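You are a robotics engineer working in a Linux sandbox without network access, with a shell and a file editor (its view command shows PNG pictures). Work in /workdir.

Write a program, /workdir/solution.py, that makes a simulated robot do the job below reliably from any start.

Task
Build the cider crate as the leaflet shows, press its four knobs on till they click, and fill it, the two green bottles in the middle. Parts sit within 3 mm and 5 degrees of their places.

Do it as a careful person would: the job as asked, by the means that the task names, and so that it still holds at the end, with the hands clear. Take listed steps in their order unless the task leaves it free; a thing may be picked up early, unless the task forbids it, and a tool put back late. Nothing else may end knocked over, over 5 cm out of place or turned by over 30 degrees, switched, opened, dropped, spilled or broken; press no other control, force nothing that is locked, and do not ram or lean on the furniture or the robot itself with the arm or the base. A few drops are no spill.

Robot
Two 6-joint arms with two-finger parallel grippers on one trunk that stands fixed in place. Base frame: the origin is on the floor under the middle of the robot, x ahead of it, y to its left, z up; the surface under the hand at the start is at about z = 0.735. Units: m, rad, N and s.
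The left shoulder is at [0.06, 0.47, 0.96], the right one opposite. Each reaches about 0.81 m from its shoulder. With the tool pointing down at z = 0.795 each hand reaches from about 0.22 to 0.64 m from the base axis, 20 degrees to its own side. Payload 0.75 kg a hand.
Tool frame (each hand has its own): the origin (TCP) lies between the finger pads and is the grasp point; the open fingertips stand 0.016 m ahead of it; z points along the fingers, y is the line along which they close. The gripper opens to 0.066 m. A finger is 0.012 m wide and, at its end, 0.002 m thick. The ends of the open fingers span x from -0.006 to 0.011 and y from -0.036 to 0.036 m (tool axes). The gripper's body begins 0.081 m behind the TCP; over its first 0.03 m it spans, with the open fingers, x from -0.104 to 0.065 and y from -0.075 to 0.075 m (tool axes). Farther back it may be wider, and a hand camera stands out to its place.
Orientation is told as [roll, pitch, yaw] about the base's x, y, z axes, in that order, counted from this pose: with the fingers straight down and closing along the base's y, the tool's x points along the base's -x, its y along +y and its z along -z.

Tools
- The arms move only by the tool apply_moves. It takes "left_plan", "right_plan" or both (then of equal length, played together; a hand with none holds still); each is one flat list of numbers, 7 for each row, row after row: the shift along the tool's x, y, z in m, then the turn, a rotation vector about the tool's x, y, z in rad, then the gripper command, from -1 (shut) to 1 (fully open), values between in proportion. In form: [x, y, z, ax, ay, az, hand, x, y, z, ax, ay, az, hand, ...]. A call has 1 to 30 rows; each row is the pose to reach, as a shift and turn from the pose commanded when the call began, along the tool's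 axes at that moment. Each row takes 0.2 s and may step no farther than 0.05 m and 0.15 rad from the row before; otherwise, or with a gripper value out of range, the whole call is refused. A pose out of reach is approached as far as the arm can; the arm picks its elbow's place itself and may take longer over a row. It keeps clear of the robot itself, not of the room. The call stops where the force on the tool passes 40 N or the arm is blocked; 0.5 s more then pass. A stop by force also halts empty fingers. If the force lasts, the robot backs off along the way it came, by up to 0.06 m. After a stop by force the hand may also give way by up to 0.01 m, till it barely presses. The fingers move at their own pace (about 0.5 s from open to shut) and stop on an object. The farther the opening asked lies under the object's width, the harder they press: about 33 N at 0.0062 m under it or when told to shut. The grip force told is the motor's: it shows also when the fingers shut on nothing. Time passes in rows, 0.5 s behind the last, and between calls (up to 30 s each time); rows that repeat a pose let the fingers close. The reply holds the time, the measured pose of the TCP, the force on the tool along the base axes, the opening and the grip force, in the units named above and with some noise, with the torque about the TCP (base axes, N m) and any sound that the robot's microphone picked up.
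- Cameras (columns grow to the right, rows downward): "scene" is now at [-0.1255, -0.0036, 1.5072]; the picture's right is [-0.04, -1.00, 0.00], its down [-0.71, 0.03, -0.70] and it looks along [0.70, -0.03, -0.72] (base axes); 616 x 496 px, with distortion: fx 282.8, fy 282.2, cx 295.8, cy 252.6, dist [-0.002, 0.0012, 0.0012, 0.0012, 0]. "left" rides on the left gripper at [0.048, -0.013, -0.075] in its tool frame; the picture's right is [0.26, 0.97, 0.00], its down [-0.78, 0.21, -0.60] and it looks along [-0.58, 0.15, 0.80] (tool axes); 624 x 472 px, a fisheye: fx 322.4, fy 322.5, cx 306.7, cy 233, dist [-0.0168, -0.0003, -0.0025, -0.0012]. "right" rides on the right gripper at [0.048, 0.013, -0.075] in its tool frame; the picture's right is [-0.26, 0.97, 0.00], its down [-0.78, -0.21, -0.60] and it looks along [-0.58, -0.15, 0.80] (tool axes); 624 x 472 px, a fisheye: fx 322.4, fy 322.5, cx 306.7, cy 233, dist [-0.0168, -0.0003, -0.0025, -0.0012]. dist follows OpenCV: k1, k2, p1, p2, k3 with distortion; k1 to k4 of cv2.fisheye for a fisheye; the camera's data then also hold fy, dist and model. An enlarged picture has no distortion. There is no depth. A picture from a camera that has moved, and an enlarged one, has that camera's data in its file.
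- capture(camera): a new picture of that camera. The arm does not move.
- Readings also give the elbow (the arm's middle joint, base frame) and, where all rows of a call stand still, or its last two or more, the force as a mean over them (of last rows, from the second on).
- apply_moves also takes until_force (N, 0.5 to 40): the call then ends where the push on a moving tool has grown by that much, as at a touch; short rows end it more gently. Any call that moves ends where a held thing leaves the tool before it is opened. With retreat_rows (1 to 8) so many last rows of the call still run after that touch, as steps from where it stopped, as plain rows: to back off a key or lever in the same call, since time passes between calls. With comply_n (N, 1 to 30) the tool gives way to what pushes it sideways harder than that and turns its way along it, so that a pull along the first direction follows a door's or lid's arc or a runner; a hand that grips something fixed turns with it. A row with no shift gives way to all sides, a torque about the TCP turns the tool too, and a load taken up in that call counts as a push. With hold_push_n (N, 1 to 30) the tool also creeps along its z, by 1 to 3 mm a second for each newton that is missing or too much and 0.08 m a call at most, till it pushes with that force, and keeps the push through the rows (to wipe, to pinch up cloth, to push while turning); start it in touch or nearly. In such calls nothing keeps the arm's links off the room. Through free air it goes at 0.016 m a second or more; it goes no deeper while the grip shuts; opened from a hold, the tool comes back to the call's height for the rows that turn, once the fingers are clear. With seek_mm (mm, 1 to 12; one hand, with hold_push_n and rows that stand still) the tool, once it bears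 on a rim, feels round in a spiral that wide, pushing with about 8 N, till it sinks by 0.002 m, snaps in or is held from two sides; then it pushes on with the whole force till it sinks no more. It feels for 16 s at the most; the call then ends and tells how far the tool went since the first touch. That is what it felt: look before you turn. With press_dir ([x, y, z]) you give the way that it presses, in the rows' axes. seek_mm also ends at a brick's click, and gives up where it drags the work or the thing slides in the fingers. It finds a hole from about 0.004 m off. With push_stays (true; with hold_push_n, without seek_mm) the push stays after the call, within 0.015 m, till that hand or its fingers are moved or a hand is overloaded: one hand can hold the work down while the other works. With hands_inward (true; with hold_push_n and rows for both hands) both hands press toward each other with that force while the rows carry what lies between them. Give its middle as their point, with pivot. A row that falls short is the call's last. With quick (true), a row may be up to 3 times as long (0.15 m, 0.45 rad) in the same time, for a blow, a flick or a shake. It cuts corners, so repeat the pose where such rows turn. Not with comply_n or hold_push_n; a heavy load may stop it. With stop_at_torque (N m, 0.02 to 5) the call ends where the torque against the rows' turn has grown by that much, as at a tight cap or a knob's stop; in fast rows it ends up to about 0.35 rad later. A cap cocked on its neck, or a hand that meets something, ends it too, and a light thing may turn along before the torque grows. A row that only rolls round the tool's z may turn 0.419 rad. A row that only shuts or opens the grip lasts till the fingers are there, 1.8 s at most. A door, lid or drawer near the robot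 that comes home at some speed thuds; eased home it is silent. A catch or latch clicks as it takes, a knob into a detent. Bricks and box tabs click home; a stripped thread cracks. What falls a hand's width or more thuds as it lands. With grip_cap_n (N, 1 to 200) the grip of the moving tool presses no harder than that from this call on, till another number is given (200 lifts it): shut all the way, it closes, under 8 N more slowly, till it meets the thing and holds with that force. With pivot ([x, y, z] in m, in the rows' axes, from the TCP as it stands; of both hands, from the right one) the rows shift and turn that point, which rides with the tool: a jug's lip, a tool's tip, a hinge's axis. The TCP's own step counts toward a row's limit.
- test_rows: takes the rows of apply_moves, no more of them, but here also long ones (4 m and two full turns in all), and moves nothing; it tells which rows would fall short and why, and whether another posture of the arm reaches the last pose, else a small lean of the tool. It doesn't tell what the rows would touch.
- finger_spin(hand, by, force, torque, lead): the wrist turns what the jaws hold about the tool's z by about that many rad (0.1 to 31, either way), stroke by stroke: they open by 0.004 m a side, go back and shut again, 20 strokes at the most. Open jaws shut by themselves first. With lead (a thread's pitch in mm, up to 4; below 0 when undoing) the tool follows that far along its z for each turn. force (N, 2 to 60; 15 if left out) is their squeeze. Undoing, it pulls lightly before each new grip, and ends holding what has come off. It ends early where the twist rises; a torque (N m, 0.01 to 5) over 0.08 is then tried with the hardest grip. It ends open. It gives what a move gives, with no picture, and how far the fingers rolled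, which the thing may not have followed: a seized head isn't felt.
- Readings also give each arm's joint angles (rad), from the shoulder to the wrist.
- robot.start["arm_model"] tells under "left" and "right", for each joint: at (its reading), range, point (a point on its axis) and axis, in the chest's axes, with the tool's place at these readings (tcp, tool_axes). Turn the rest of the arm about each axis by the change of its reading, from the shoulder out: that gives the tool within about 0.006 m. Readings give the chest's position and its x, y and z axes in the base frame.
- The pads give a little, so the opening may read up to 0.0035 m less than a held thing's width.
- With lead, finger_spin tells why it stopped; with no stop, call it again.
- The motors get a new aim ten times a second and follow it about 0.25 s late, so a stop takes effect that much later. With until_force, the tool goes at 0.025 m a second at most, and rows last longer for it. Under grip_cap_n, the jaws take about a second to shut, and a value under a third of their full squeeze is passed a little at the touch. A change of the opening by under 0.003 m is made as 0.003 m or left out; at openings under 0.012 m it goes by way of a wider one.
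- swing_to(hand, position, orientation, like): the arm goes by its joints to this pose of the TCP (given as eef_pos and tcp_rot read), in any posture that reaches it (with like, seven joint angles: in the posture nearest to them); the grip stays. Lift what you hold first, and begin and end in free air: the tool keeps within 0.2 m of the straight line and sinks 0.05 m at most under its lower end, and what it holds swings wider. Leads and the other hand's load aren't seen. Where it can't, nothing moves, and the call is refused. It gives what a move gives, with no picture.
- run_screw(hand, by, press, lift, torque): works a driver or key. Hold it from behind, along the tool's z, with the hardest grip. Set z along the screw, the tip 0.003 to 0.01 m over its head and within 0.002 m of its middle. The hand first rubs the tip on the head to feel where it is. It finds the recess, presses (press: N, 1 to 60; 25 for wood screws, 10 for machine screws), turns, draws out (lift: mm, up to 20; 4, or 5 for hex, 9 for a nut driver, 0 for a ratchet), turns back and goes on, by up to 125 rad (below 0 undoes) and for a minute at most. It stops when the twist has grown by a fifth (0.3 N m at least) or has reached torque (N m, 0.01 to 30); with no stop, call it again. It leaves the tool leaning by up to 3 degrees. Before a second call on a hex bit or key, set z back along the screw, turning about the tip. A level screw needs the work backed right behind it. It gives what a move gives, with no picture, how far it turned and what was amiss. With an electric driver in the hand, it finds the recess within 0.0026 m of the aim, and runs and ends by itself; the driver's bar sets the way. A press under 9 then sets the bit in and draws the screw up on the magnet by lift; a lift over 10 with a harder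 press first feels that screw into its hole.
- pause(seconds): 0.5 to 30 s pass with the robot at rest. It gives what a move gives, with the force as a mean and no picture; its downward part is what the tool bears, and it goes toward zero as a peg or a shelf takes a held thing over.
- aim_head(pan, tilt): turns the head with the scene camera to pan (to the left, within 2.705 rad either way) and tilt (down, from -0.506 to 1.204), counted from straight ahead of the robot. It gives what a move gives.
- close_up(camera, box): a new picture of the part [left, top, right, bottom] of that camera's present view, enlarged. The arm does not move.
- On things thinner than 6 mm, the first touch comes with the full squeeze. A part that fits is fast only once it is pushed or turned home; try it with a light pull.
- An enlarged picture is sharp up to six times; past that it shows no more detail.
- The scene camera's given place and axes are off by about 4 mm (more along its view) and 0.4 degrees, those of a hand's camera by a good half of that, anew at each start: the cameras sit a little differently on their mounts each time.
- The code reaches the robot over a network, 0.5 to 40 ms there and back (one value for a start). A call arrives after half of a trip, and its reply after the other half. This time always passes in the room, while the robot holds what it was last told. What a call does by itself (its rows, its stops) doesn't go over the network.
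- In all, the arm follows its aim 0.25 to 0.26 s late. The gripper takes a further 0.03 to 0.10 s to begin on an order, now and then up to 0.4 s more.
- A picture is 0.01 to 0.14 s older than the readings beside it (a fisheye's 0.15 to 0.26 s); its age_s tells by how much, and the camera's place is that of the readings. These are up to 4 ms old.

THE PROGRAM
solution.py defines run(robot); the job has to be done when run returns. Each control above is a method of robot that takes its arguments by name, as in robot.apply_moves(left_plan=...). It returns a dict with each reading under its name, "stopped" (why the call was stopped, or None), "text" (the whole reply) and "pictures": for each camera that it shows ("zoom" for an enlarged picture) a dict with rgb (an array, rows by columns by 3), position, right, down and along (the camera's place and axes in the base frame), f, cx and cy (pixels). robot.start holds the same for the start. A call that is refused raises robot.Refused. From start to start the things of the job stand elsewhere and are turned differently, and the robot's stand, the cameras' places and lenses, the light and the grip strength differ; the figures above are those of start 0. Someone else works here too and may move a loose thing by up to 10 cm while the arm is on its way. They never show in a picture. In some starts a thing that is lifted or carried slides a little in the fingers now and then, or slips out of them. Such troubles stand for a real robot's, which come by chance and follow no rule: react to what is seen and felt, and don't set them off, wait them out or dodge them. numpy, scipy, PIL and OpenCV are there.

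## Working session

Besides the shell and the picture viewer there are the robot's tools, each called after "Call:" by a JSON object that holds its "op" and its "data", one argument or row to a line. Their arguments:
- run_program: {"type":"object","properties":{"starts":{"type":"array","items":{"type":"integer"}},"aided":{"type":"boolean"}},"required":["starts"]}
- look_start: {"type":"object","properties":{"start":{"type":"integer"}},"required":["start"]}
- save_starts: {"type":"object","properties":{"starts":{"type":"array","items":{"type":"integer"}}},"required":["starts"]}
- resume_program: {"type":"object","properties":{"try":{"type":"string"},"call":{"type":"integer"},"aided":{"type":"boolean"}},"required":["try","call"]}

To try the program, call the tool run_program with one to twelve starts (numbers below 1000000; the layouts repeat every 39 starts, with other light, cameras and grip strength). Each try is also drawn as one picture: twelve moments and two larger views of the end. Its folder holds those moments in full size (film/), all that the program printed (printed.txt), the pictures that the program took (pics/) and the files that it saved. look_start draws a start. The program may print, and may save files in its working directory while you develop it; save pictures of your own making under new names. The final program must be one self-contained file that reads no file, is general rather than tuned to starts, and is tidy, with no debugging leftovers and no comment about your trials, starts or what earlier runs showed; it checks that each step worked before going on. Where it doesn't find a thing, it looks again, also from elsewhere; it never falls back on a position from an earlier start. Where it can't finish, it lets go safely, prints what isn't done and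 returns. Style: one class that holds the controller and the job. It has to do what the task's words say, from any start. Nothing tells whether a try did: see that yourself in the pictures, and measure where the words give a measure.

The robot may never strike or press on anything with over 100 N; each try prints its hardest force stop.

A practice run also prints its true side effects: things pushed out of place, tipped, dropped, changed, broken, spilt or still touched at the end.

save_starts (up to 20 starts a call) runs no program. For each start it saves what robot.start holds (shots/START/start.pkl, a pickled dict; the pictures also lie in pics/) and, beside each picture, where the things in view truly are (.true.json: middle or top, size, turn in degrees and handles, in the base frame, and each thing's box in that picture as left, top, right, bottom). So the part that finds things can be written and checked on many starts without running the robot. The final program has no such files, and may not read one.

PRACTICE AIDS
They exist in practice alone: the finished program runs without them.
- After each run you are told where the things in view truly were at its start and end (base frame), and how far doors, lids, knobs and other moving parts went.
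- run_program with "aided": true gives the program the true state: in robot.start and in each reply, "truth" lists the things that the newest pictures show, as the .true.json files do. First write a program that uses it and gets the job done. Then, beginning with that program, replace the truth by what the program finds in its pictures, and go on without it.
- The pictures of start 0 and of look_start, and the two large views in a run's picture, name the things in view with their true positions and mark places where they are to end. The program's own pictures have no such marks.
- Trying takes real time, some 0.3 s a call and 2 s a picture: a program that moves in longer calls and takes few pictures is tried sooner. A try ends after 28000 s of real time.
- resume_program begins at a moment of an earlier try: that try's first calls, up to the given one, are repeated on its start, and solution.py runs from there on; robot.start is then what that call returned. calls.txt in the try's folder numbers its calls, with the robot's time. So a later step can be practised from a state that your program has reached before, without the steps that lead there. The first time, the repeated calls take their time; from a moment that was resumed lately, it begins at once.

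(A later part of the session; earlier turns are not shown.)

```bash
cd /workdir && cat src/p3_arms.py src/p4_kit.py
```

```text
# ---------------------------------------------------------------- arms

UPPER_ARM, FOREARM, HAND, CRANK = 0.3059, 0.300, 0.1997, 0.1957
FULL_OPENING = 0.066
FARTHEST = 0.592                        # from shoulder to wrist
EASY_BURDEN, TOP_BURDEN = 10.0, 10.7    # N m; past the second the shoulder's motor cannot lift
JOINT_LOW = np.array([-2.0, -1.6, 0.3, -2.4, 0.22, -2.9])
JOINT_HIGH = np.array([2.0, 1.2, 2.7, 2.4, 2.1, 2.9])
STIFFNESS = np.array([43.0, 265.0, 227.0, 10.4, 37.0, 10.4])        # N m per rad

# An arm's errors: six joint offsets, a shift of its base, a lasting offset of the tool, and a
# passing one that holds only near the posture and load at which it was seen.
ERROR_SPREAD = np.array([0.02, 0.025, 0.03, 0.05, 0.05, 0.05] + [0.005] * 3 +
                        [0.003] * 3 + [0.03] * 3 + [0.0012] * 3 + [0.005] * 3)
PASSING = slice(15, 21)


def link_poses(arm, joints):
    """Poses of upper arm, forearm and tool, as the joint readings have them."""
    q = np.moveaxis(joints, -1, 0)
    swing = about(2, q[0])
    upper, fore = swing @ about(1, q[1] + CRANK), swing @ about(1, q[1] + q[2])
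    tool = fore @ about(2, q[3]) @ about(1, q[4]) @ about(2, q[5])
    elbow = arm.shoulder + UPPER_ARM * upper[..., 2]
    return (pose(arm.shoulder, upper), pose(elbow, fore),
            pose(elbow + FOREARM * fore[..., 2] + HAND * tool[..., 2], tool))


def wrist_of(arm, tools):
    return tools[..., :3, 3] - HAND * tools[..., :3, 2] - arm.shoulder


def joints_of(arm, tools):
    """The joint readings at which the tool reads these poses; the arm stretches if out of reach."""
    x, y, z = np.moveaxis(wrist_of(arm, tools), -1, 0)
    square = x * x + y * y + z * z
    bend = np.arccos(np.clip((square - UPPER_ARM ** 2 - FOREARM ** 2) / (2 * UPPER_ARM * FOREARM), -1, 1))
    lean = (np.arctan2(np.hypot(x, y), z) -
            np.arctan2(FOREARM * np.sin(bend), UPPER_ARM + FOREARM * np.cos(bend)))
    swing = np.arctan2(y, x)
    m = (about(2, swing) @ about(1, lean + bend)).swapaxes(-1, -2) @ tools[..., :3, :3]
    return np.stack([swing, lean - CRANK, bend + CRANK, np.arctan2(m[..., 1, 2], m[..., 0, 2]),
                     np.arccos(np.clip(m[..., 2, 2], -1, 1)),
                     np.arctan2(m[..., 2, 1], -m[..., 2, 0])], -1)


def true_tool(arm, joints, errors):
    tool = link_poses(arm, joints + errors[:6])[2]
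    return shifted(tool, errors[6:9]) @ untwist(errors[9:15] + errors[PASSING])


def joints_for(arm, tools):
    """The joint readings at which the tool truly has these poses, as far as its errors are known."""
    errors = arm.errors
    tools = shifted(tools, -errors[6:9]) @ inverse(untwist(errors[9:15] + errors[PASSING]))
    return joints_of(arm, tools) - errors[:6]


def error_slopes(arm):
    """How the tool's true pose, along its own axes, depends on the arm's errors."""
    back = inverse(true_tool(arm, arm.joints, arm.errors))
    return np.array([twist(back @ true_tool(arm, arm.joints, arm.errors + 1e-6 * change))
                     for change in np.eye(len(arm.errors))]).T / 1e-6


def joint_lag(arm, joints, headings, load):
    """How far the aim must lead the joints to bear gravity, friction and a load (N, downward)."""
    _, fore, tool = link_poses(arm, joints)
    nudged = link_poses(arm, joints[:, None] + 1e-6 * np.eye(6))[2]
    lever = (nudged[..., 2, 3] - tool[:, None, 2, 3]) / 1e-6
    hand_out = -lever[:, 2] - FOREARM * length(fore[:, :2, 2])
    outer = -lever[:, 2] - 0.7 * hand_out
    whole = lever[:, 2] - lever[:, 1] + 0.55 * outer + 0.035 * hand_out
    sag = lever * (0, 0, 0, 0.029, 0.018, 0)
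    sag[:, 1], sag[:, 2] = -0.042 * whole - 0.004, 0.022 - 0.105 * outer
    friction = np.tile((0.0017, 0.006, 0.006, 0.0027, 0.0032, 0.0025), (len(joints), 1))
    friction[:, 1] += 0.020 * whole + 0.4 * abs(load * lever[:, 1]) / STIFFNESS[1] * (load > 0)
    return sag + headings * friction + load * lever / STIFFNESS


def gentle_joints(arm, frame, goal, span):
    """Joint readings that bring a frame on the tool close to its goal, sparing stiff joints.

    Turning the shoulder or elbow back through its friction jolts the hand, so the wrist makes
    up for them where a little height and tilt are the only price. span weighs the heading.
    """
    joints = joints_for(arm, goal @ inverse(frame))
    nearby = [true_tool(arm, joints + 1e-6 * change, arm.errors) @ frame for change in np.eye(6)]
    slopes = np.array([(*(near - goal)[:3, 3], *turn_of(near @ inverse(goal))) for near in nearby])
    slopes = (slopes * (1, 1, 0.4, 0.06, 0.06, span)).T / 1e-6
    options = []
    for shoulder, elbow in product((False, True), repeat=2):
        still = np.array([False, shoulder, elbow, False, False, False])
        change = still * (arm.joints - joints)
        change[~still] = np.linalg.lstsq(slopes[:, ~still], -slopes @ change, rcond=None)[0]
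        reversing = (joints + change - arm.joints) * arm.headings < -1e-6
        jolt = reversing[1:3] @ (0.001, 0.0005) + 0.02 * np.abs(joints + change - arm.joints)[1:3].sum()
        options.append((length(slopes @ change) + jolt, joints + change))
    return min(options, key=lambda option: option[0])[1]


def burden(arm, tools, load):
    """The moment on the shoulder, from the arm's own weight and from a load in N."""
    wrist = wrist_of(arm, tools)
    out = length(wrist[..., :2])
    bend = np.arccos(np.minimum(length(wrist) / (UPPER_ARM + FOREARM), 1))
    elbow = UPPER_ARM * np.sin(np.arctan2(out, wrist[..., 2]) - bend)
    tip = out + HAND * (tools[..., :2, 2] * wrist[..., :2]).sum(-1) / out
    return 8.47 * elbow + 7.52 * out + (3.92 + load) * tip - 0.11


def stretch(arm, tools, load):
    """The cost of reaching so far with a load: 0 when easy, infinite when it is too much."""
    away, moment = length(wrist_of(arm, tools)), burden(arm, tools, load)
    cost = (np.maximum(away - 0.55, 0) / 0.024) ** 2 + (np.maximum(moment - EASY_BURDEN, 0) / 0.4) ** 2
    return np.where((away < FARTHEST) & (moment < TOP_BURDEN), cost, np.inf)


def strain(arm, tools, load):
    """How awkward tool poses are for an arm, by their reach and by the ends of the joints' ranges."""
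    joints = joints_for(arm, tools)
    slack = np.minimum(joints - JOINT_LOW, JOINT_HIGH - joints)
    tight = np.clip(1 - slack / (0.3, 0.2, 0.3, 1.3, 0.35, 1.2), 0, None)
    too_straight = joints[..., 2] < CRANK + 0.4
    return np.where((slack.min(-1) < 0) | too_straight, np.inf, (tight ** 2).sum(-1) + stretch(arm, tools, load))


def tool_at(place, yaw, lean=0.0):
    """A tool pose whose fingers lean from straight down toward the heading yaw."""
    return pose(place, about(2, yaw) @ about(1, -np.asarray(lean)) @ DOWN)


def sweep(arm, start, end, step):
    """Tool poses from one pose to another, by the way round that the wrist can roll."""
    bearings = [np.arctan2(*wrist_of(arm, tool)[1::-1]) for tool in (start, end)]
    rolls = [wrap(yaw_of(tool) - bearing) for tool, bearing in zip((start, end), bearings)]
    spin = rolls[1] + bearings[1] - rolls[0] - bearings[0]
    rest = turn_of(start[:3, :3].T @ about(2, -spin) @ end[:3, :3])
    shift = end[:3, 3] - start[:3, 3]
    count = int(np.ceil(max(length(shift), 0.22 * np.hypot(spin, length(rest)), 1e-6) / step))
    share = np.arange(1, count + 1)[:, None] / count
    return pose(start[:3, 3] + share * shift,
                about(2, share[:, 0] * spin) @ start[:3, :3] @ turn(share * rest))


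def within_reach(arm, tools, reach):
    """The poses, drawn in level toward the shoulder wherever the wrist would be too far out."""
    wrist = wrist_of(arm, tools)
    allowed = np.sqrt(np.maximum(reach ** 2 - wrist[..., 2] ** 2, 0.01))
    excess = np.maximum(length(wrist[..., :2]) - allowed, 0)
    return shifted(tools, -excess[..., None] * unit(wrist * (1, 1, 0)))


def within_strength(arm, tools, load):
    """The poses, drawn in level toward the shoulder wherever it could not lift the load."""
    too_much = burden(arm, tools, load) > TOP_BURDEN - 0.02
    for _ in range(3):
        excess = too_much * (burden(arm, tools, load) - TOP_BURDEN + 0.3) / 25
        tools = shifted(tools, -excess[..., None] * unit(wrist_of(arm, tools) * (1, 1, 0)))
    return tools


def slowed(arm, joints):
    """Rows of joint readings, with more put in wherever a burdened shoulder has to rise."""
    rows = [arm.joints]
    for row in joints:
        step = row - rows[-1]
        spare = TOP_BURDEN + 0.2 - burden(arm, link_poses(arm, rows[-1])[2], arm.load)
        count = 1 + int(max(-step[1], 0) / max(0.02 * spare, 0.005))
        rows += [row - step * k / count for k in reversed(range(count))]
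    return np.array(rows[1:])


# ---------------------------------------------------------------- room to move

MARGINS = np.array([0.0, 0.002, 0.004, 0.008, 0.014, 0.022])
CROWDING = np.array([np.inf, 3.0, 1.5, 0.7, 0.3, 0.1, 0.0])     # cost by the number of margins kept


def solids(form):
    """Point sets whose hulls together cover a shape; cones come in slices."""
    angle = np.linspace(0, 2 * np.pi, 12, endpoint=False)
    circle = 1.02 * np.column_stack([np.cos(angle), np.sin(angle), 0 * angle])
    result = []
    for corners in form.corners:
        lower, upper = corners[0::2], corners[1::2]
        count = 1 + int(length((upper - lower)[:, :2]).max() / 0.01)
        result += [np.vstack([lower + (upper - lower) * (k + j) / count for j in (0, 1)])
                   for k in range(count)]
    for x, y, z0, z1, r0, r1 in form.cones[:, :6]:
        count = 1 + int(min(abs(r1 - r0), z1 - z0) / 0.004)
        rims = [(x, y, z0 + (z1 - z0) * k / count) + (r0 + (r1 - r0) * k / count) * circle
                for k in range(count + 1)]
        result += [np.vstack(pair) for pair in zip(rims, rims[1:])]
    return result


def height_maps(bodies):
    """For each of the margins, the height below which a point comes too near to a body."""
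    top = np.zeros(MAP_SIZE, np.float32)
    pieces = [carry(body.pose, solid) for body in bodies for solid in solids(body.shape)]
    for piece in sorted(pieces, key=lambda points: points[:, 2].max()):
        cells = np.rint(16 * (piece[:, 1::-1] - MAP_CORNER[::-1]) / CELL).astype(np.int32)
        cv2.fillConvexPoly(top, cv2.convexHull(cells), piece[:, 2].max(), shift=4)
    maps = [np.maximum(top, np.float32(TABLE - 0.001))]
    for margin, more in zip(MARGINS[1:], np.diff(MARGINS)):
        radius = round(more / CELL)
        disc = np.hypot(*np.indices((2 * radius + 1,) * 2) - radius) < radius + 0.3
        top = cv2.dilate(top, disc.astype(np.uint8))
        maps.append(np.maximum(top + np.float32(0.3 * margin), maps[0]))
    return np.array(maps)


def read_map(maps, points):
    cells = np.rint((points[..., :2] - MAP_CORNER) / CELL).astype(int)
    return maps[..., cells[..., 0].clip(0, MAP_SIZE[0] - 1), cells[..., 1].clip(0, MAP_SIZE[1] - 1)]


def crowding(maps, points):
    """Cost of how near each set of points comes to the bodies: infinite where it touches one."""
    return CROWDING[(points[..., 2] > read_map(maps, points)).all(-1).sum(0)]


def skin(form, spacing=0.012):
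    """Points all over a shape's surface, close enough that no post can pass between them."""
    points = [form.points[::2]]
    for corners, face in product(form.corners, BLOCK_FACES):
        a, b, c, d = corners[face]
        u, v = (np.linspace(0, 1, 2 + int(length(side) / spacing))[:, None] for side in (b - a, c - a))
        near, far = a + u * (b - a), c + u * (d - c)
        points.append((near + v[:, None] * (far - near)).reshape(-1, 3))
    points = np.concatenate(points)
    return points[np.unique(np.rint(points / (spacing / 2)), axis=0, return_index=True)[1]]


@lru_cache(maxsize=None)
def hand_skin(opening_mm):
    """Points on the hand, and across the root of the fingers, where no post can enter."""
    root = shape([block((-0.02, -0.02, -0.062), (0.026, 0.02, -0.06), METAL)])
    return np.vstack([skin(hand_shape(opening_mm)), skin(root)])


def arm_points(arm, tools, opening):
    """Points of the hand and along the forearm's underside, for each pose of the tool."""
    fore = link_poses(arm, joints_for(arm, tools) + arm.errors[:6])[1]
    under = [(0.036, y, z) for y in (-0.025, 0, 0.025) for z in np.linspace(0.1, FOREARM + 0.03, 12)]
    return np.concatenate([carry(tools, hand_skin(round(1000 * opening))), carry(fore, under)], -2)


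# ---------------------------------------------------------------- the kit and its leaflet

def part(count, width=0.0, weight=0.0, top=0.0, grip=0.0, offsets=(0,), leans=(0,), room=(0, 0)):
    """How many there are, and how to handle one.

    width: where it is gripped; weight: in N; top: its height; grip: the height that the
    fingertips reach down to; offsets along it and leans (degrees): the grips to choose from;
    room: half length and width of the patch that the hand needs round it.
    """
    return Record(**locals())


SLAT_LEANS = (0, 10, 20, 30, 40)
KIT = {
    "leaflet": part(1),
    "rack": part(1),
    "crate": part(1, 0.006, 2.8, BOARD_TOP, 0.044, (0, -0.018, -0.03), (0, 12, 24, 35, 42, 48, 54)),
    "divider": part(2, 0.006, 0.2, DIVIDER_HEIGHT, 0.036, (-0.022, 0.022, -0.036, 0.036),
                    (0, 12, 24, 36), (0.07, 0.05)),
    "short": part(4, SLAT_WIDTH, 0.2, SLAT_HEIGHT, 0.004, (0, -0.03, 0.03, -0.042, 0.042),
                  SLAT_LEANS, (0.03, 0.06)),
    "long": part(4, SLAT_WIDTH, 0.3, SLAT_HEIGHT, 0.004, (0, -0.03, 0.03, -0.064, 0.064),
                 SLAT_LEANS, (0.03, 0.06)),
    "knob": part(4, 2 * KNOB_RADIUS, 0.1, KNOB_HEIGHT, 0.005, (0,), (0, 12, 24, 34, 42), (0.04, 0.04)),
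    "bottle": part(6, 0.028, 3.9, BOTTLE_HEIGHT, 0.145, (0,), (0, 10, 20, 30, 38, 45, 52), (0.04, 0.04)),
}
FINGER_ROOM = 0.014                     # how much wider than a thing the fingers open round it
ELBOW_ROOM = 0.16                       # a bottle that is nearer to a thing may be in the hand's way
HOVER = 0.016                           # how high a thing waits above where it will first touch
WALL_TOP = FLOOR_TOP + 4 * SLAT_HEIGHT

# The leaflet's steps: kind, the height it rests at, the heights at which it meets its guides,
# and its places (x, y, yaw) in the crate.
SHORT_SIDES = [(x, 0, np.pi / 2) for x in (-POST_X, POST_X)]
LONG_SIDES = [(0, y, 0) for y in (-POST_Y, POST_Y)]
STEPS = [
    ("divider", FLOOR_TOP, (BOARD_TOP, BOARD_TOP - 0.03), [(x, 0, np.pi / 2) for x in (-SLOT_X, SLOT_X)]),
    ("short", FLOOR_TOP, (POST_TOP,), SHORT_SIDES),
    ("long", FLOOR_TOP + SLAT_HEIGHT, (POST_TOP,), LONG_SIDES),
    ("short", FLOOR_TOP + 2 * SLAT_HEIGHT, (POST_TOP,), SHORT_SIDES),
    ("long", FLOOR_TOP + 3 * SLAT_HEIGHT, (POST_TOP,), LONG_SIDES),
    ("knob", WALL_TOP, (POST_TOP,), list(product((-POST_X, POST_X), (-POST_Y, POST_Y), (0,)))),
    ("bottle", FLOOR_TOP, (WALL_TOP,), list(product((-CELL_X, 0, CELL_X), (-CELL_Y, CELL_Y), (0,)))),
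]
SITES = [Record(step=step, kind=kind, pose=upright(x, y, level, yaw), name=(step, x, y),
                entries=[rim - level for rim in rims],
                glass=("brown" if x else "green") if kind == "bottle" else None)
         for step, (kind, level, rims, places) in enumerate(STEPS) for x, y, yaw in places]

# What it costs, in the units of strain, to handle a thing once more.
HANDLING = {"crate": 4.0, "short": 2.0, "long": 2.0, "knob": 2.0, "bottle": 3.0}
HOPELESS = 100.0
HEAVY = 2.0                             # N


def grips_for(kind):
    """The tool poses, in a thing's own frame, at which it may be held, and what each costs."""
    spec = KIT[kind]
    offset, lean = (grid.ravel() for grid in np.meshgrid(spec.offsets, np.radians(spec.leans)))
    tips = np.column_stack([offset, 0 * offset, spec.grip + 0.005 * np.sin(lean)])
    tools = tool_at(tips, 0.0, lean) @ pose((-0.0035, 0, -0.016))
    tools[:, 0, 3] += 0.011 * np.sin(lean)
    return tools, (10 + 15 * spec.weight) * np.abs(offset) + 1.5 * lean ** 2


def turns_of(kind):
    """The turns about its upright axis that leave a thing looking the same."""
    count = 24 if kind in ROUND else 2
    return upright(0, 0, 0, np.linspace(0, 2 * np.pi, count, endpoint=False))


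def all_grips(kind):
    """The tool poses for every turn (rows) and grip (columns) of a thing, and the grips' costs."""
    grips, costs = grips_for(kind)
    return turns_of(kind)[:, None] @ grips, costs


def room_in_crate(kind, where, step):
    """For all grips on a thing in the crate, the cost of the hand's want of room at that step."""
    frame = upright(0.5, 0, TABLE)
    built = [body_of(SHAPES[site.glass or site.kind], frame @ site.pose) for site in SITES if site.step < step]
    hand = hand_skin(round(1000 * (KIT[kind].width + FINGER_ROOM)))
    maps = height_maps([body_of(SHAPES["crate"], frame), *built])
    return crowding(maps, carry(frame @ where @ all_grips(kind)[0], hand))


def rough_effort(arm, kind, places, room, rise, tops=None):
    """The least cost of holding a thing above each of many places, by reach and by tall things."""
    grips, costs = all_grips(kind)
    usable = np.isfinite(costs + room) & np.ones(grips.shape[:2], bool)
    tools = raised(places, rise)[:, None] @ grips[usable]
    costs = (np.broadcast_to(costs + room, usable.shape)[usable] + stretch(arm, tools, KIT[kind].weight) +
             (np.maximum(0.34 - length(wrist_of(arm, tools)), 0) / 0.05) ** 2)
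    if tops is not None:
        palms = carry(tools, [(-0.02, 0, -0.1)])[..., 0, :]
        low = (tops < palms[..., 2].min() - rise - 0.04).astype(np.uint8)
        costs[CELL * read_map(cv2.distanceTransform(low, cv2.DIST_L2, 5), palms) < 0.095] = np.inf
    return costs.min(-1, initial=HOPELESS)


def alike(a, b, distance):
    """Whether two poses of the crate are much the same, either way round."""
    return length((a - b)[:3, 3]) < distance and abs(wrap(yaw_of(a) - yaw_of(b), np.pi)) < 9 * distance


def footprint(form, frames, half=None):
    """Middles, axes and half sizes of a shape's outline on the table, or of a patch round it."""
    half = (form.high - form.low)[:2] / 2 if half is None else np.array(half)
    return carry(frames, [form.middle])[..., 0, :2], frames[..., :2, :2], half + 0.006


def overlap(many, one):
    (middles, axes, half), (middle, other_axes, other_half) = many, one
    gap, mixed = middles - middle, np.abs(axes.swapaxes(-1, -2) @ other_axes)
    return ((np.abs(np.einsum("...i,...ij->...j", gap, axes)) < half + mixed @ other_half).all(-1) &
            (np.abs(gap @ other_axes) < other_half + half @ mixed).all(-1))


def in_the_way(thing, frames, other):
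    """At which of the frames a thing would overlap another, or leave no room to grip either."""
    mine = footprint(thing.shape, frames), footprint(thing.shape, frames, KIT[thing.kind].room)
    theirs = footprint(other.shape, other.pose), footprint(other.shape, other.pose, KIT[other.kind].room)
    return overlap(mine[0], theirs[0]) | overlap(mine[1], theirs[0]) | overlap(mine[0], theirs[1])


def spots_on(table, form, spacing, headings):
    """A grid of poses at which a shape stands wholly on the table."""
    grid = np.meshgrid(np.arange(0.24, 0.6, spacing), np.arange(-0.7, 0.7, spacing),
                       np.arange(headings) * np.pi / headings)
    frames = upright(grid[0].ravel(), grid[1].ravel(), TABLE, grid[2].ravel())
    corners = carry(frames, np.where(CORNERS, form.high, form.low))
    return frames[read_map(table, corners).min(-1) > 0.008]
```

```bash
cd /workdir && cat src/p2_finding.py; cat dev/dbg.py dev/x3.py; cat dev/lg dev/kall
```

```text
# ---------------------------------------------------------------- finding things by colour

CELL = 0.002                                        # side of a cell of the maps of the table
MAP_CORNER, MAP_SIZE = np.array([0.05, -0.95]), (500, 950)
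MAP_POINTS = MAP_CORNER + CELL * np.moveaxis(np.indices(MAP_SIZE), 0, -1)

# What shows each kind from above: colour, half length, half width, height and least match.
MARKS = {
    "leaflet": ("white", 0.205, 0.008, 0.005, 0.20),
    "crate": ("warm", 0.125, 0.090, 0.014, 0.45),
    "long": ("warm", 0.123, 0.013, 0.015, 0.40),
    "short": ("green", 0.089, 0.013, 0.015, 0.40),
    "divider": ("white", 0.066, 0.006, 0.062, 0.30),
    "bottle": ("warm", 0.014, 0.014, 0.166, 0.35),
    "knob": ("yellow", 0.012, 0.012, 0.014, 0.30),
}
ROUND = ("bottle", "knob")


def colour_masks(image):
    """Which pixels have the colours of the kit, once the picture is balanced on the table."""
    def hues(colours):
        red, green, blue = np.moveaxis(np.log(colours + 8), -1, 0)
        return red - green, blue - green, colours.max(-1)

    redness, blueness, level = hues(image)
    table = image[(redness > 0.22) & (blueness > -0.2) & (level > 50)]
    if len(table) > 5000:
        redness, blueness, level = hues(image * (RED / np.median(table, 0)).astype(np.float32))
    return {"table": (redness > 0.2) & (blueness > -0.15) & (level > 76),
            "warm": (np.abs(redness - 0.1) < 0.23) & (blueness < -0.06) & (level > 110),
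            "yellow": (np.abs(redness - 0.1) < 0.25) & (blueness < -0.5) & (level > 90),
            "green": (redness < -0.2) & (blueness > -0.4) & (level > 70),
            "white": (np.abs(redness) < 0.15) & (blueness > -0.07) & (level > 120)}


def colour_map(views, colour, height):
    """Where a level plane shows the colour and no known thing or arm is in the way."""
    points = np.dstack([MAP_POINTS, np.full(MAP_SIZE, TABLE + height)])
    result = np.zeros(MAP_SIZE, bool)
    for view in views:
        eye = view.body.pose @ view.mount
        seen = carry(inverse(eye), points)
        pixels = project(view.picture, seen)
        shown = sample(colour_masks(view.image)[colour].astype(np.float32), pixels) > 0.5
        shown &= in_picture(view.picture, seen, pixels, 1) & ~result
        rays = points[shown] - eye[:3, 3]
        depth, _, owner = cast(view.things + view.robot, eye[:3, 3], unit(rays))
        shown[shown] = (owner < 0) | (depth > length(rays) + 0.03)
        result |= shown
    return result


def sightings(views, kind, table, count):
    """The likeliest places of things of a kind that stand on the table, the best one first."""
    colour, half_length, half_width, height, least = MARKS[kind]
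    shown = colour_map(views, colour, height).astype(np.float32)
    rim = 0.007
    half = int((np.hypot(half_length, half_width) + 2 * rim) / CELL)
    offsets = CELL * (np.moveaxis(np.indices((2 * half + 1,) * 2), 0, -1) - half)
    best, best_yaw = np.zeros((2, *MAP_SIZE))
    for yaw in [0.0] if kind in ROUND else np.radians(np.arange(-180, 0, 4)):
        local = np.abs(offsets @ about(2, yaw)[:2, :2])
        outside = (length(local) - half_length if kind in ROUND else
                   (local - (half_length, half_width)).max(-1))
        inner, ring = outside < 0, (outside > 0.002) & (outside < 0.002 + rim)
        match = cv2.filter2D(shown, -1, (inner / inner.sum() - ring / ring.sum()).astype(np.float32))
        best_yaw[match > best] = yaw
        best = np.maximum(match, best)
    best *= table > 0.01
    places = []
    while len(places) < count and best.max() > least:
        cell = np.unravel_index(best.argmax(), MAP_SIZE)
        places.append(upright(*MAP_POINTS[cell], TABLE, best_yaw[cell]))
        local = np.abs((MAP_POINTS - MAP_POINTS[cell]) @ places[-1][:2, :2])
        best[(local < (half_length + 0.008, half_width + 0.008)).all(-1)] = 0
    return places


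def glass_colour(views, bottle):
    """Whether a bottle is green or brown, from its neck and shoulder."""
    angle, height = np.meshgrid(np.linspace(0, 2 * np.pi, 24), np.linspace(0.10, 0.155, 12))
    radius = np.interp(height, (0.099, 0.138), (BOTTLE_RADIUS, 0.012))
    points = carry(bottle.pose, np.dstack([radius * np.cos(angle), radius * np.sin(angle), height]))
    votes = 0
    for view in views:
        eye = view.body.pose @ view.mount
        seen, rays = carry(inverse(eye), points), (points - eye[:3, 3]).reshape(-1, 3)
        pixels = project(view.picture, seen)
        clear = cast(view.things + view.robot, eye[:3, 3], unit(rays))[0] > length(rays) - 0.002
        colours = sample(view.image, pixels)[in_picture(view.picture, seen, pixels) &
                                             clear.reshape(angle.shape)]
        votes += np.sign(colours[:, 1] - colours[:, 0]).sum()
    return "green" if votes > 0 else "brown"


def table_top(view):
    """Map of how far inside the table's edge each cell lies; the table stands square to the robot."""
    shown = colour_map([view], "table", 0)
    rows = slice(175, 350)
    for _ in range(2):
        columns = best_stretch(shown[rows].mean(0))
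        rows = best_stretch(shown[:, columns].mean(1))
    inside = np.zeros(MAP_SIZE, np.uint8)
    inside[rows, columns] = 1
    return CELL * cv2.distanceTransform(inside, cv2.DIST_L2, 5)


def best_stretch(shares):
    """The run of a map's rows or columns in which a good share of the cells is marked."""
    total = np.cumsum(shares - 0.3)
    end = (total - np.minimum.accumulate(total)).argmax()
    return slice(total[:end + 1].argmin() + 1, end + 1)
import os, pickle, sys, time, traceback
sys.path.insert(0, '/workdir/dev')
import viz
np.set_printoptions(precision=1, suppress=True, linewidth=200)
S = Record(**globals())
LOG = open('log.txt', 'w', buffering=1)
MOVES = open('moves.pkl', 'wb')
def sc(r, t): return '%d/%d %.2f' % (np.trace(r.found[id(t)]), np.trace(r.expected[id(t)]), agreement(r, t))
def mm(a): return np.round(1e3*np.asarray(a), 1)
def where(T): return '(%.4f %.4f %.4f yaw %.1f tilt %.1f)' % (*T[:3,3], np.degrees(yaw_of(T)), np.degrees(min(tilt_of(T), np.pi-tilt_of(T))))
class Spy:
    def __init__(s, r): s.r = r; s.start = r.start; s.Refused = r.Refused; s.n = 0; s.last = r.start; s.spent = 0; s.truth = []
    def __getattr__(s, name):
        def f(**k):
            s.n += 1; t = time.time(); out = getattr(s.r, name)(**k); s.spent += time.time() - t
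            if 'time' in out: s.last = out
            if out.get('truth') and name in ('capture', 'close_up'): s.truth += out['truth']['things'] if isinstance(out['truth'], dict) else out['truth']
            if out.get('stopped'): print('   !! call', s.n, name, 'STOPPED', out['stopped'], file=LOG)
            for line in out.get('text', '').split('\n'):
                if any(w in line.lower() for w in ('sound', 'heard', 'microphone', 'click', 'thud')): print('   ~~ call', s.n, line, [k for k in out if not k.startswith(('left', 'right'))], file=LOG)
            return out
        return f
class Debug(CrateBuilder):
    def __init__(s, robot): super().__init__(Spy(robot)); s.t0 = time.time()
    def say(s, *a): print('[%d %.0fs]' % (s.robot.n, s.robot.last['time']), *a, file=LOG)
    def send(s, arm, commands, **options):
        q = arm.joints; r = super().send(arm, commands, **options)
        pickle.dump(dict(n=s.robot.n, arm=arm.name, q0=q, q=arm.joints, aims=joints_of(arm, np.array(commands)), F=arm.force, T=r[arm.name+'_torque'], load=arm.load, stopped=r['stopped'], opening=arm.opening, grip=r[arm.name+'_gripper_force']), MOVES); MOVES.flush()
        return r
    def follow(s, arm, joints, free=True, push=0.0):
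        r = super().follow(arm, joints, free, push); T = true_tool(arm, np.array(joints[-1]), arm.errors)
        s.say('     ', arm.name[0], len(joints), 'rows' if free else 'ROWS', 'z %.1f' % (1e3*(arm.hand.pose[2,3]-TABLE)), 'miss', mm(arm.hand.pose[:3,3]-T[:3,3]), mm(turn_of(arm.hand.pose @ inverse(T))), 'F', arm.force, 'open %.1f' % (1e3*arm.opening), *(['push', push] if push else []))
        return r
    def lower(s, arm, frame, goal, stops, span):
        n = s.robot.n; h = super().lower(arm, frame, goal, stops, span); here = arm.hand.pose @ frame
        s.say('    lower', s.robot.n - n, 'calls, ends', mm((here-goal)[:3,3]), mm(turn_of(here @ inverse(goal))))
        return h
    def look(s, arm, beliefs=(), scene=()):
        h = arm.hand.pose; bodies = [x for x in s.parts() if any(x is b.body or x is b.base for b in beliefs)]; old = [b.pose for b in bodies]
        before = pickle.dumps((s.things, s.arms, s.head, s.crate, arm.name, beliefs)); s.robot.truth = []; r = super().look(arm, beliefs, scene)
        if s.robot.truth: pickle.dump(s.robot.truth, open('truth_%04d.pkl' % s.robot.n, 'wb'))
        pickle.dump((before, [v.picture for v in r.views]), open('look_%04d.pkl' % s.robot.n, 'wb'))
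        bad = [t.kind + ' ' + sc(r, t) for t in s.parts() if refuted(r, t)]
        s.say('    look', arm.name[0], 'hand', mm(arm.hand.pose[:3,3]-h[:3,3]), mm(turn_of(arm.hand.pose @ inverse(h))), sc(r, arm.hand),
              'all %d/%d' % (np.trace(sum(r.found.values())), np.trace(sum(r.expected.values()))), *(['REFUTED', bad] if bad else []))
        for b, o in zip(bodies, old):
            s.say('         ', b.kind, mm((b.pose-o)[:3,3]), mm(turn_of(b.pose @ inverse(o))), 'sd', mm(np.sqrt(np.diag(r.scatter[id(b)]))[:3]), sc(r, b))
        if bodies: s.measured = beliefs[0].body.pose
        viz.tile([viz.overlay(S, v, s.parts() + [arm.hand], 1) for v in r.views], 'look_%04d.jpg' % s.robot.n, len(r.views))
        return r
    def transfer(s, way):
        s.say('WAY', way.arm.name, way.thing.kind, way.site.name if way.site else '-', '' if way.final else 'RELAY', 'cost %.1f lean %.0f' % (way.cost, 180-np.degrees(tilt_of(way.grip))), where(way.thing.pose), where(way.goal))
        super().transfer(way)
        if way.site:
            e = inverse(s.crate.pose @ way.site.pose) @ (way.thing.pose if way.thing.kind == 'knob' else s.measured)
            s.say('PLACED', way.thing.kind, way.final, mm(e[:3,3]), 'tilt %.1f' % np.degrees(tilt_of(e)))
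    def press(s, knob):
        s.say('PRESS', knob.site)
        try: super().press(knob)
        finally: s.say('PRESSED', s.snapped)
    def rehearse(s, st, lim):
        t = time.time(); r = super().rehearse(st, lim); s.say('REHEARSE', where(st), '%.1f %.0fs' % (r, time.time()-t)); return r
    def recover(s):
        try: super().recover()
        except Exception as e: s.say('TROUBLE in recover', repr(e)); raise
    def table_views(s):
        before = pickle.dumps((s.things, s.arms, s.head, s.crate)); v = super().table_views()
        pickle.dump((before, [x.picture for x in v]), open('table_%04d.pkl' % s.robot.n, 'wb')); return v
    def keep(s): pickle.dump({k: v for k, v in vars(s).items() if k != 'robot' and not callable(v)}, open('state_%04d.pkl' % s.robot.n, 'wb'))
    def advance(s):
        s.keep()
        try: super().advance()
        except Exception as e: s.say('TROUBLE', repr(e), '' if isinstance(e, RuntimeError) else traceback.format_exc()); raise
    def load(s, f):
        vars(s).update(pickle.load(open(f, 'rb'))); s.robot.n = int(f[-8:-4]); s.t0 = time.time()
        s.room = {site.name: room_in_crate(site.kind, site.pose, site.step) for site in SITES}
        for t in s.things: t.shape = SHAPES[t.glass or t.kind]
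        ride_along(s.things)
    def survey(s):
        old = list(s.things); P = [t.pose for t in old]
        try: super().survey()
        finally: s.say('SURVEY head', mm(twist(inverse(s.head_belief.expected) @ s.head.pose)), 'new', [(t.kind, where(t.pose)) for t in s.things if not any(t is o for o in old)] if old else len(s.things), 'gone', [(o.kind, where(p)) for o, p in zip(old, P) if not any(t is o for t in s.things)],
                       'moved', [(o.kind, mm((o.pose-p)[:2,3]).tolist()) for o, p in zip(old, P) if length((o.pose-p)[:2,3]) > .003 and not o.carrier], 'missing', s.missing())
    def end(s):
        print(*['  %s %s %s %s' % (t.kind, t.glass or '', t.site or '', where(t.pose)) for t in s.things], sep='\n', file=open('things.txt', 'w'))
        print('real %.0f s, in calls %.0f s; open sites %d' % (time.time()-s.t0, s.robot.spent, len(s.open_sites())))
RESUME = None
def run(robot):
    b=Debug(robot)
    try:
        if RESUME: b.load('/workdir/runs/'+RESUME)
        b.run()
        b.keep()
    except Exception: print(traceback.format_exc()[-700:])
    finally: b.end()
#!/bin/bash
# usage: dev/lg RUN_startN from to [pattern-to-drop] [width]
d=$(ls -d /workdir/runs/$1* | head -1)
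awk -v a=$2 -v b=$3 '{ if (match($0,/^\[[0-9]+/)) n=substr($0,2,RLENGTH-1)+0; if (n>=a && n<=b) print }' $d/log.txt | sed -E 's/ +/ /g; s/\[ /[/g; s/ \]/]/g; s/\(left hand\).*//; s/\(right hand\).*//; s/ tilt 0.0//g; s/ 0.7350//g; s/ yaw//g' | grep -vE "${4:-^$}" | cut -c1-${5:-150}
#!/bin/bash
cd /workdir; export OMP_NUM_THREADS=1
python dev/kin.py $(seq 0 2 38) > v/k1.txt 2>&1 & python dev/kin.py $(seq 1 2 37) > v/k2.txt 2>&1; wait
cat v/k1.txt v/k2.txt | sort -n | python -c "
import sys,re
for l in sys.stdin:
    p=l.split(); print(' '.join(p[:5]), re.findall(r'\)=(\d+)',l), 'FAIL'+l.split('FAIL')[1].strip() if 'FAIL' in l else '', 'slide'*l.count('slide'), '@'*l.count('@'))
"
```

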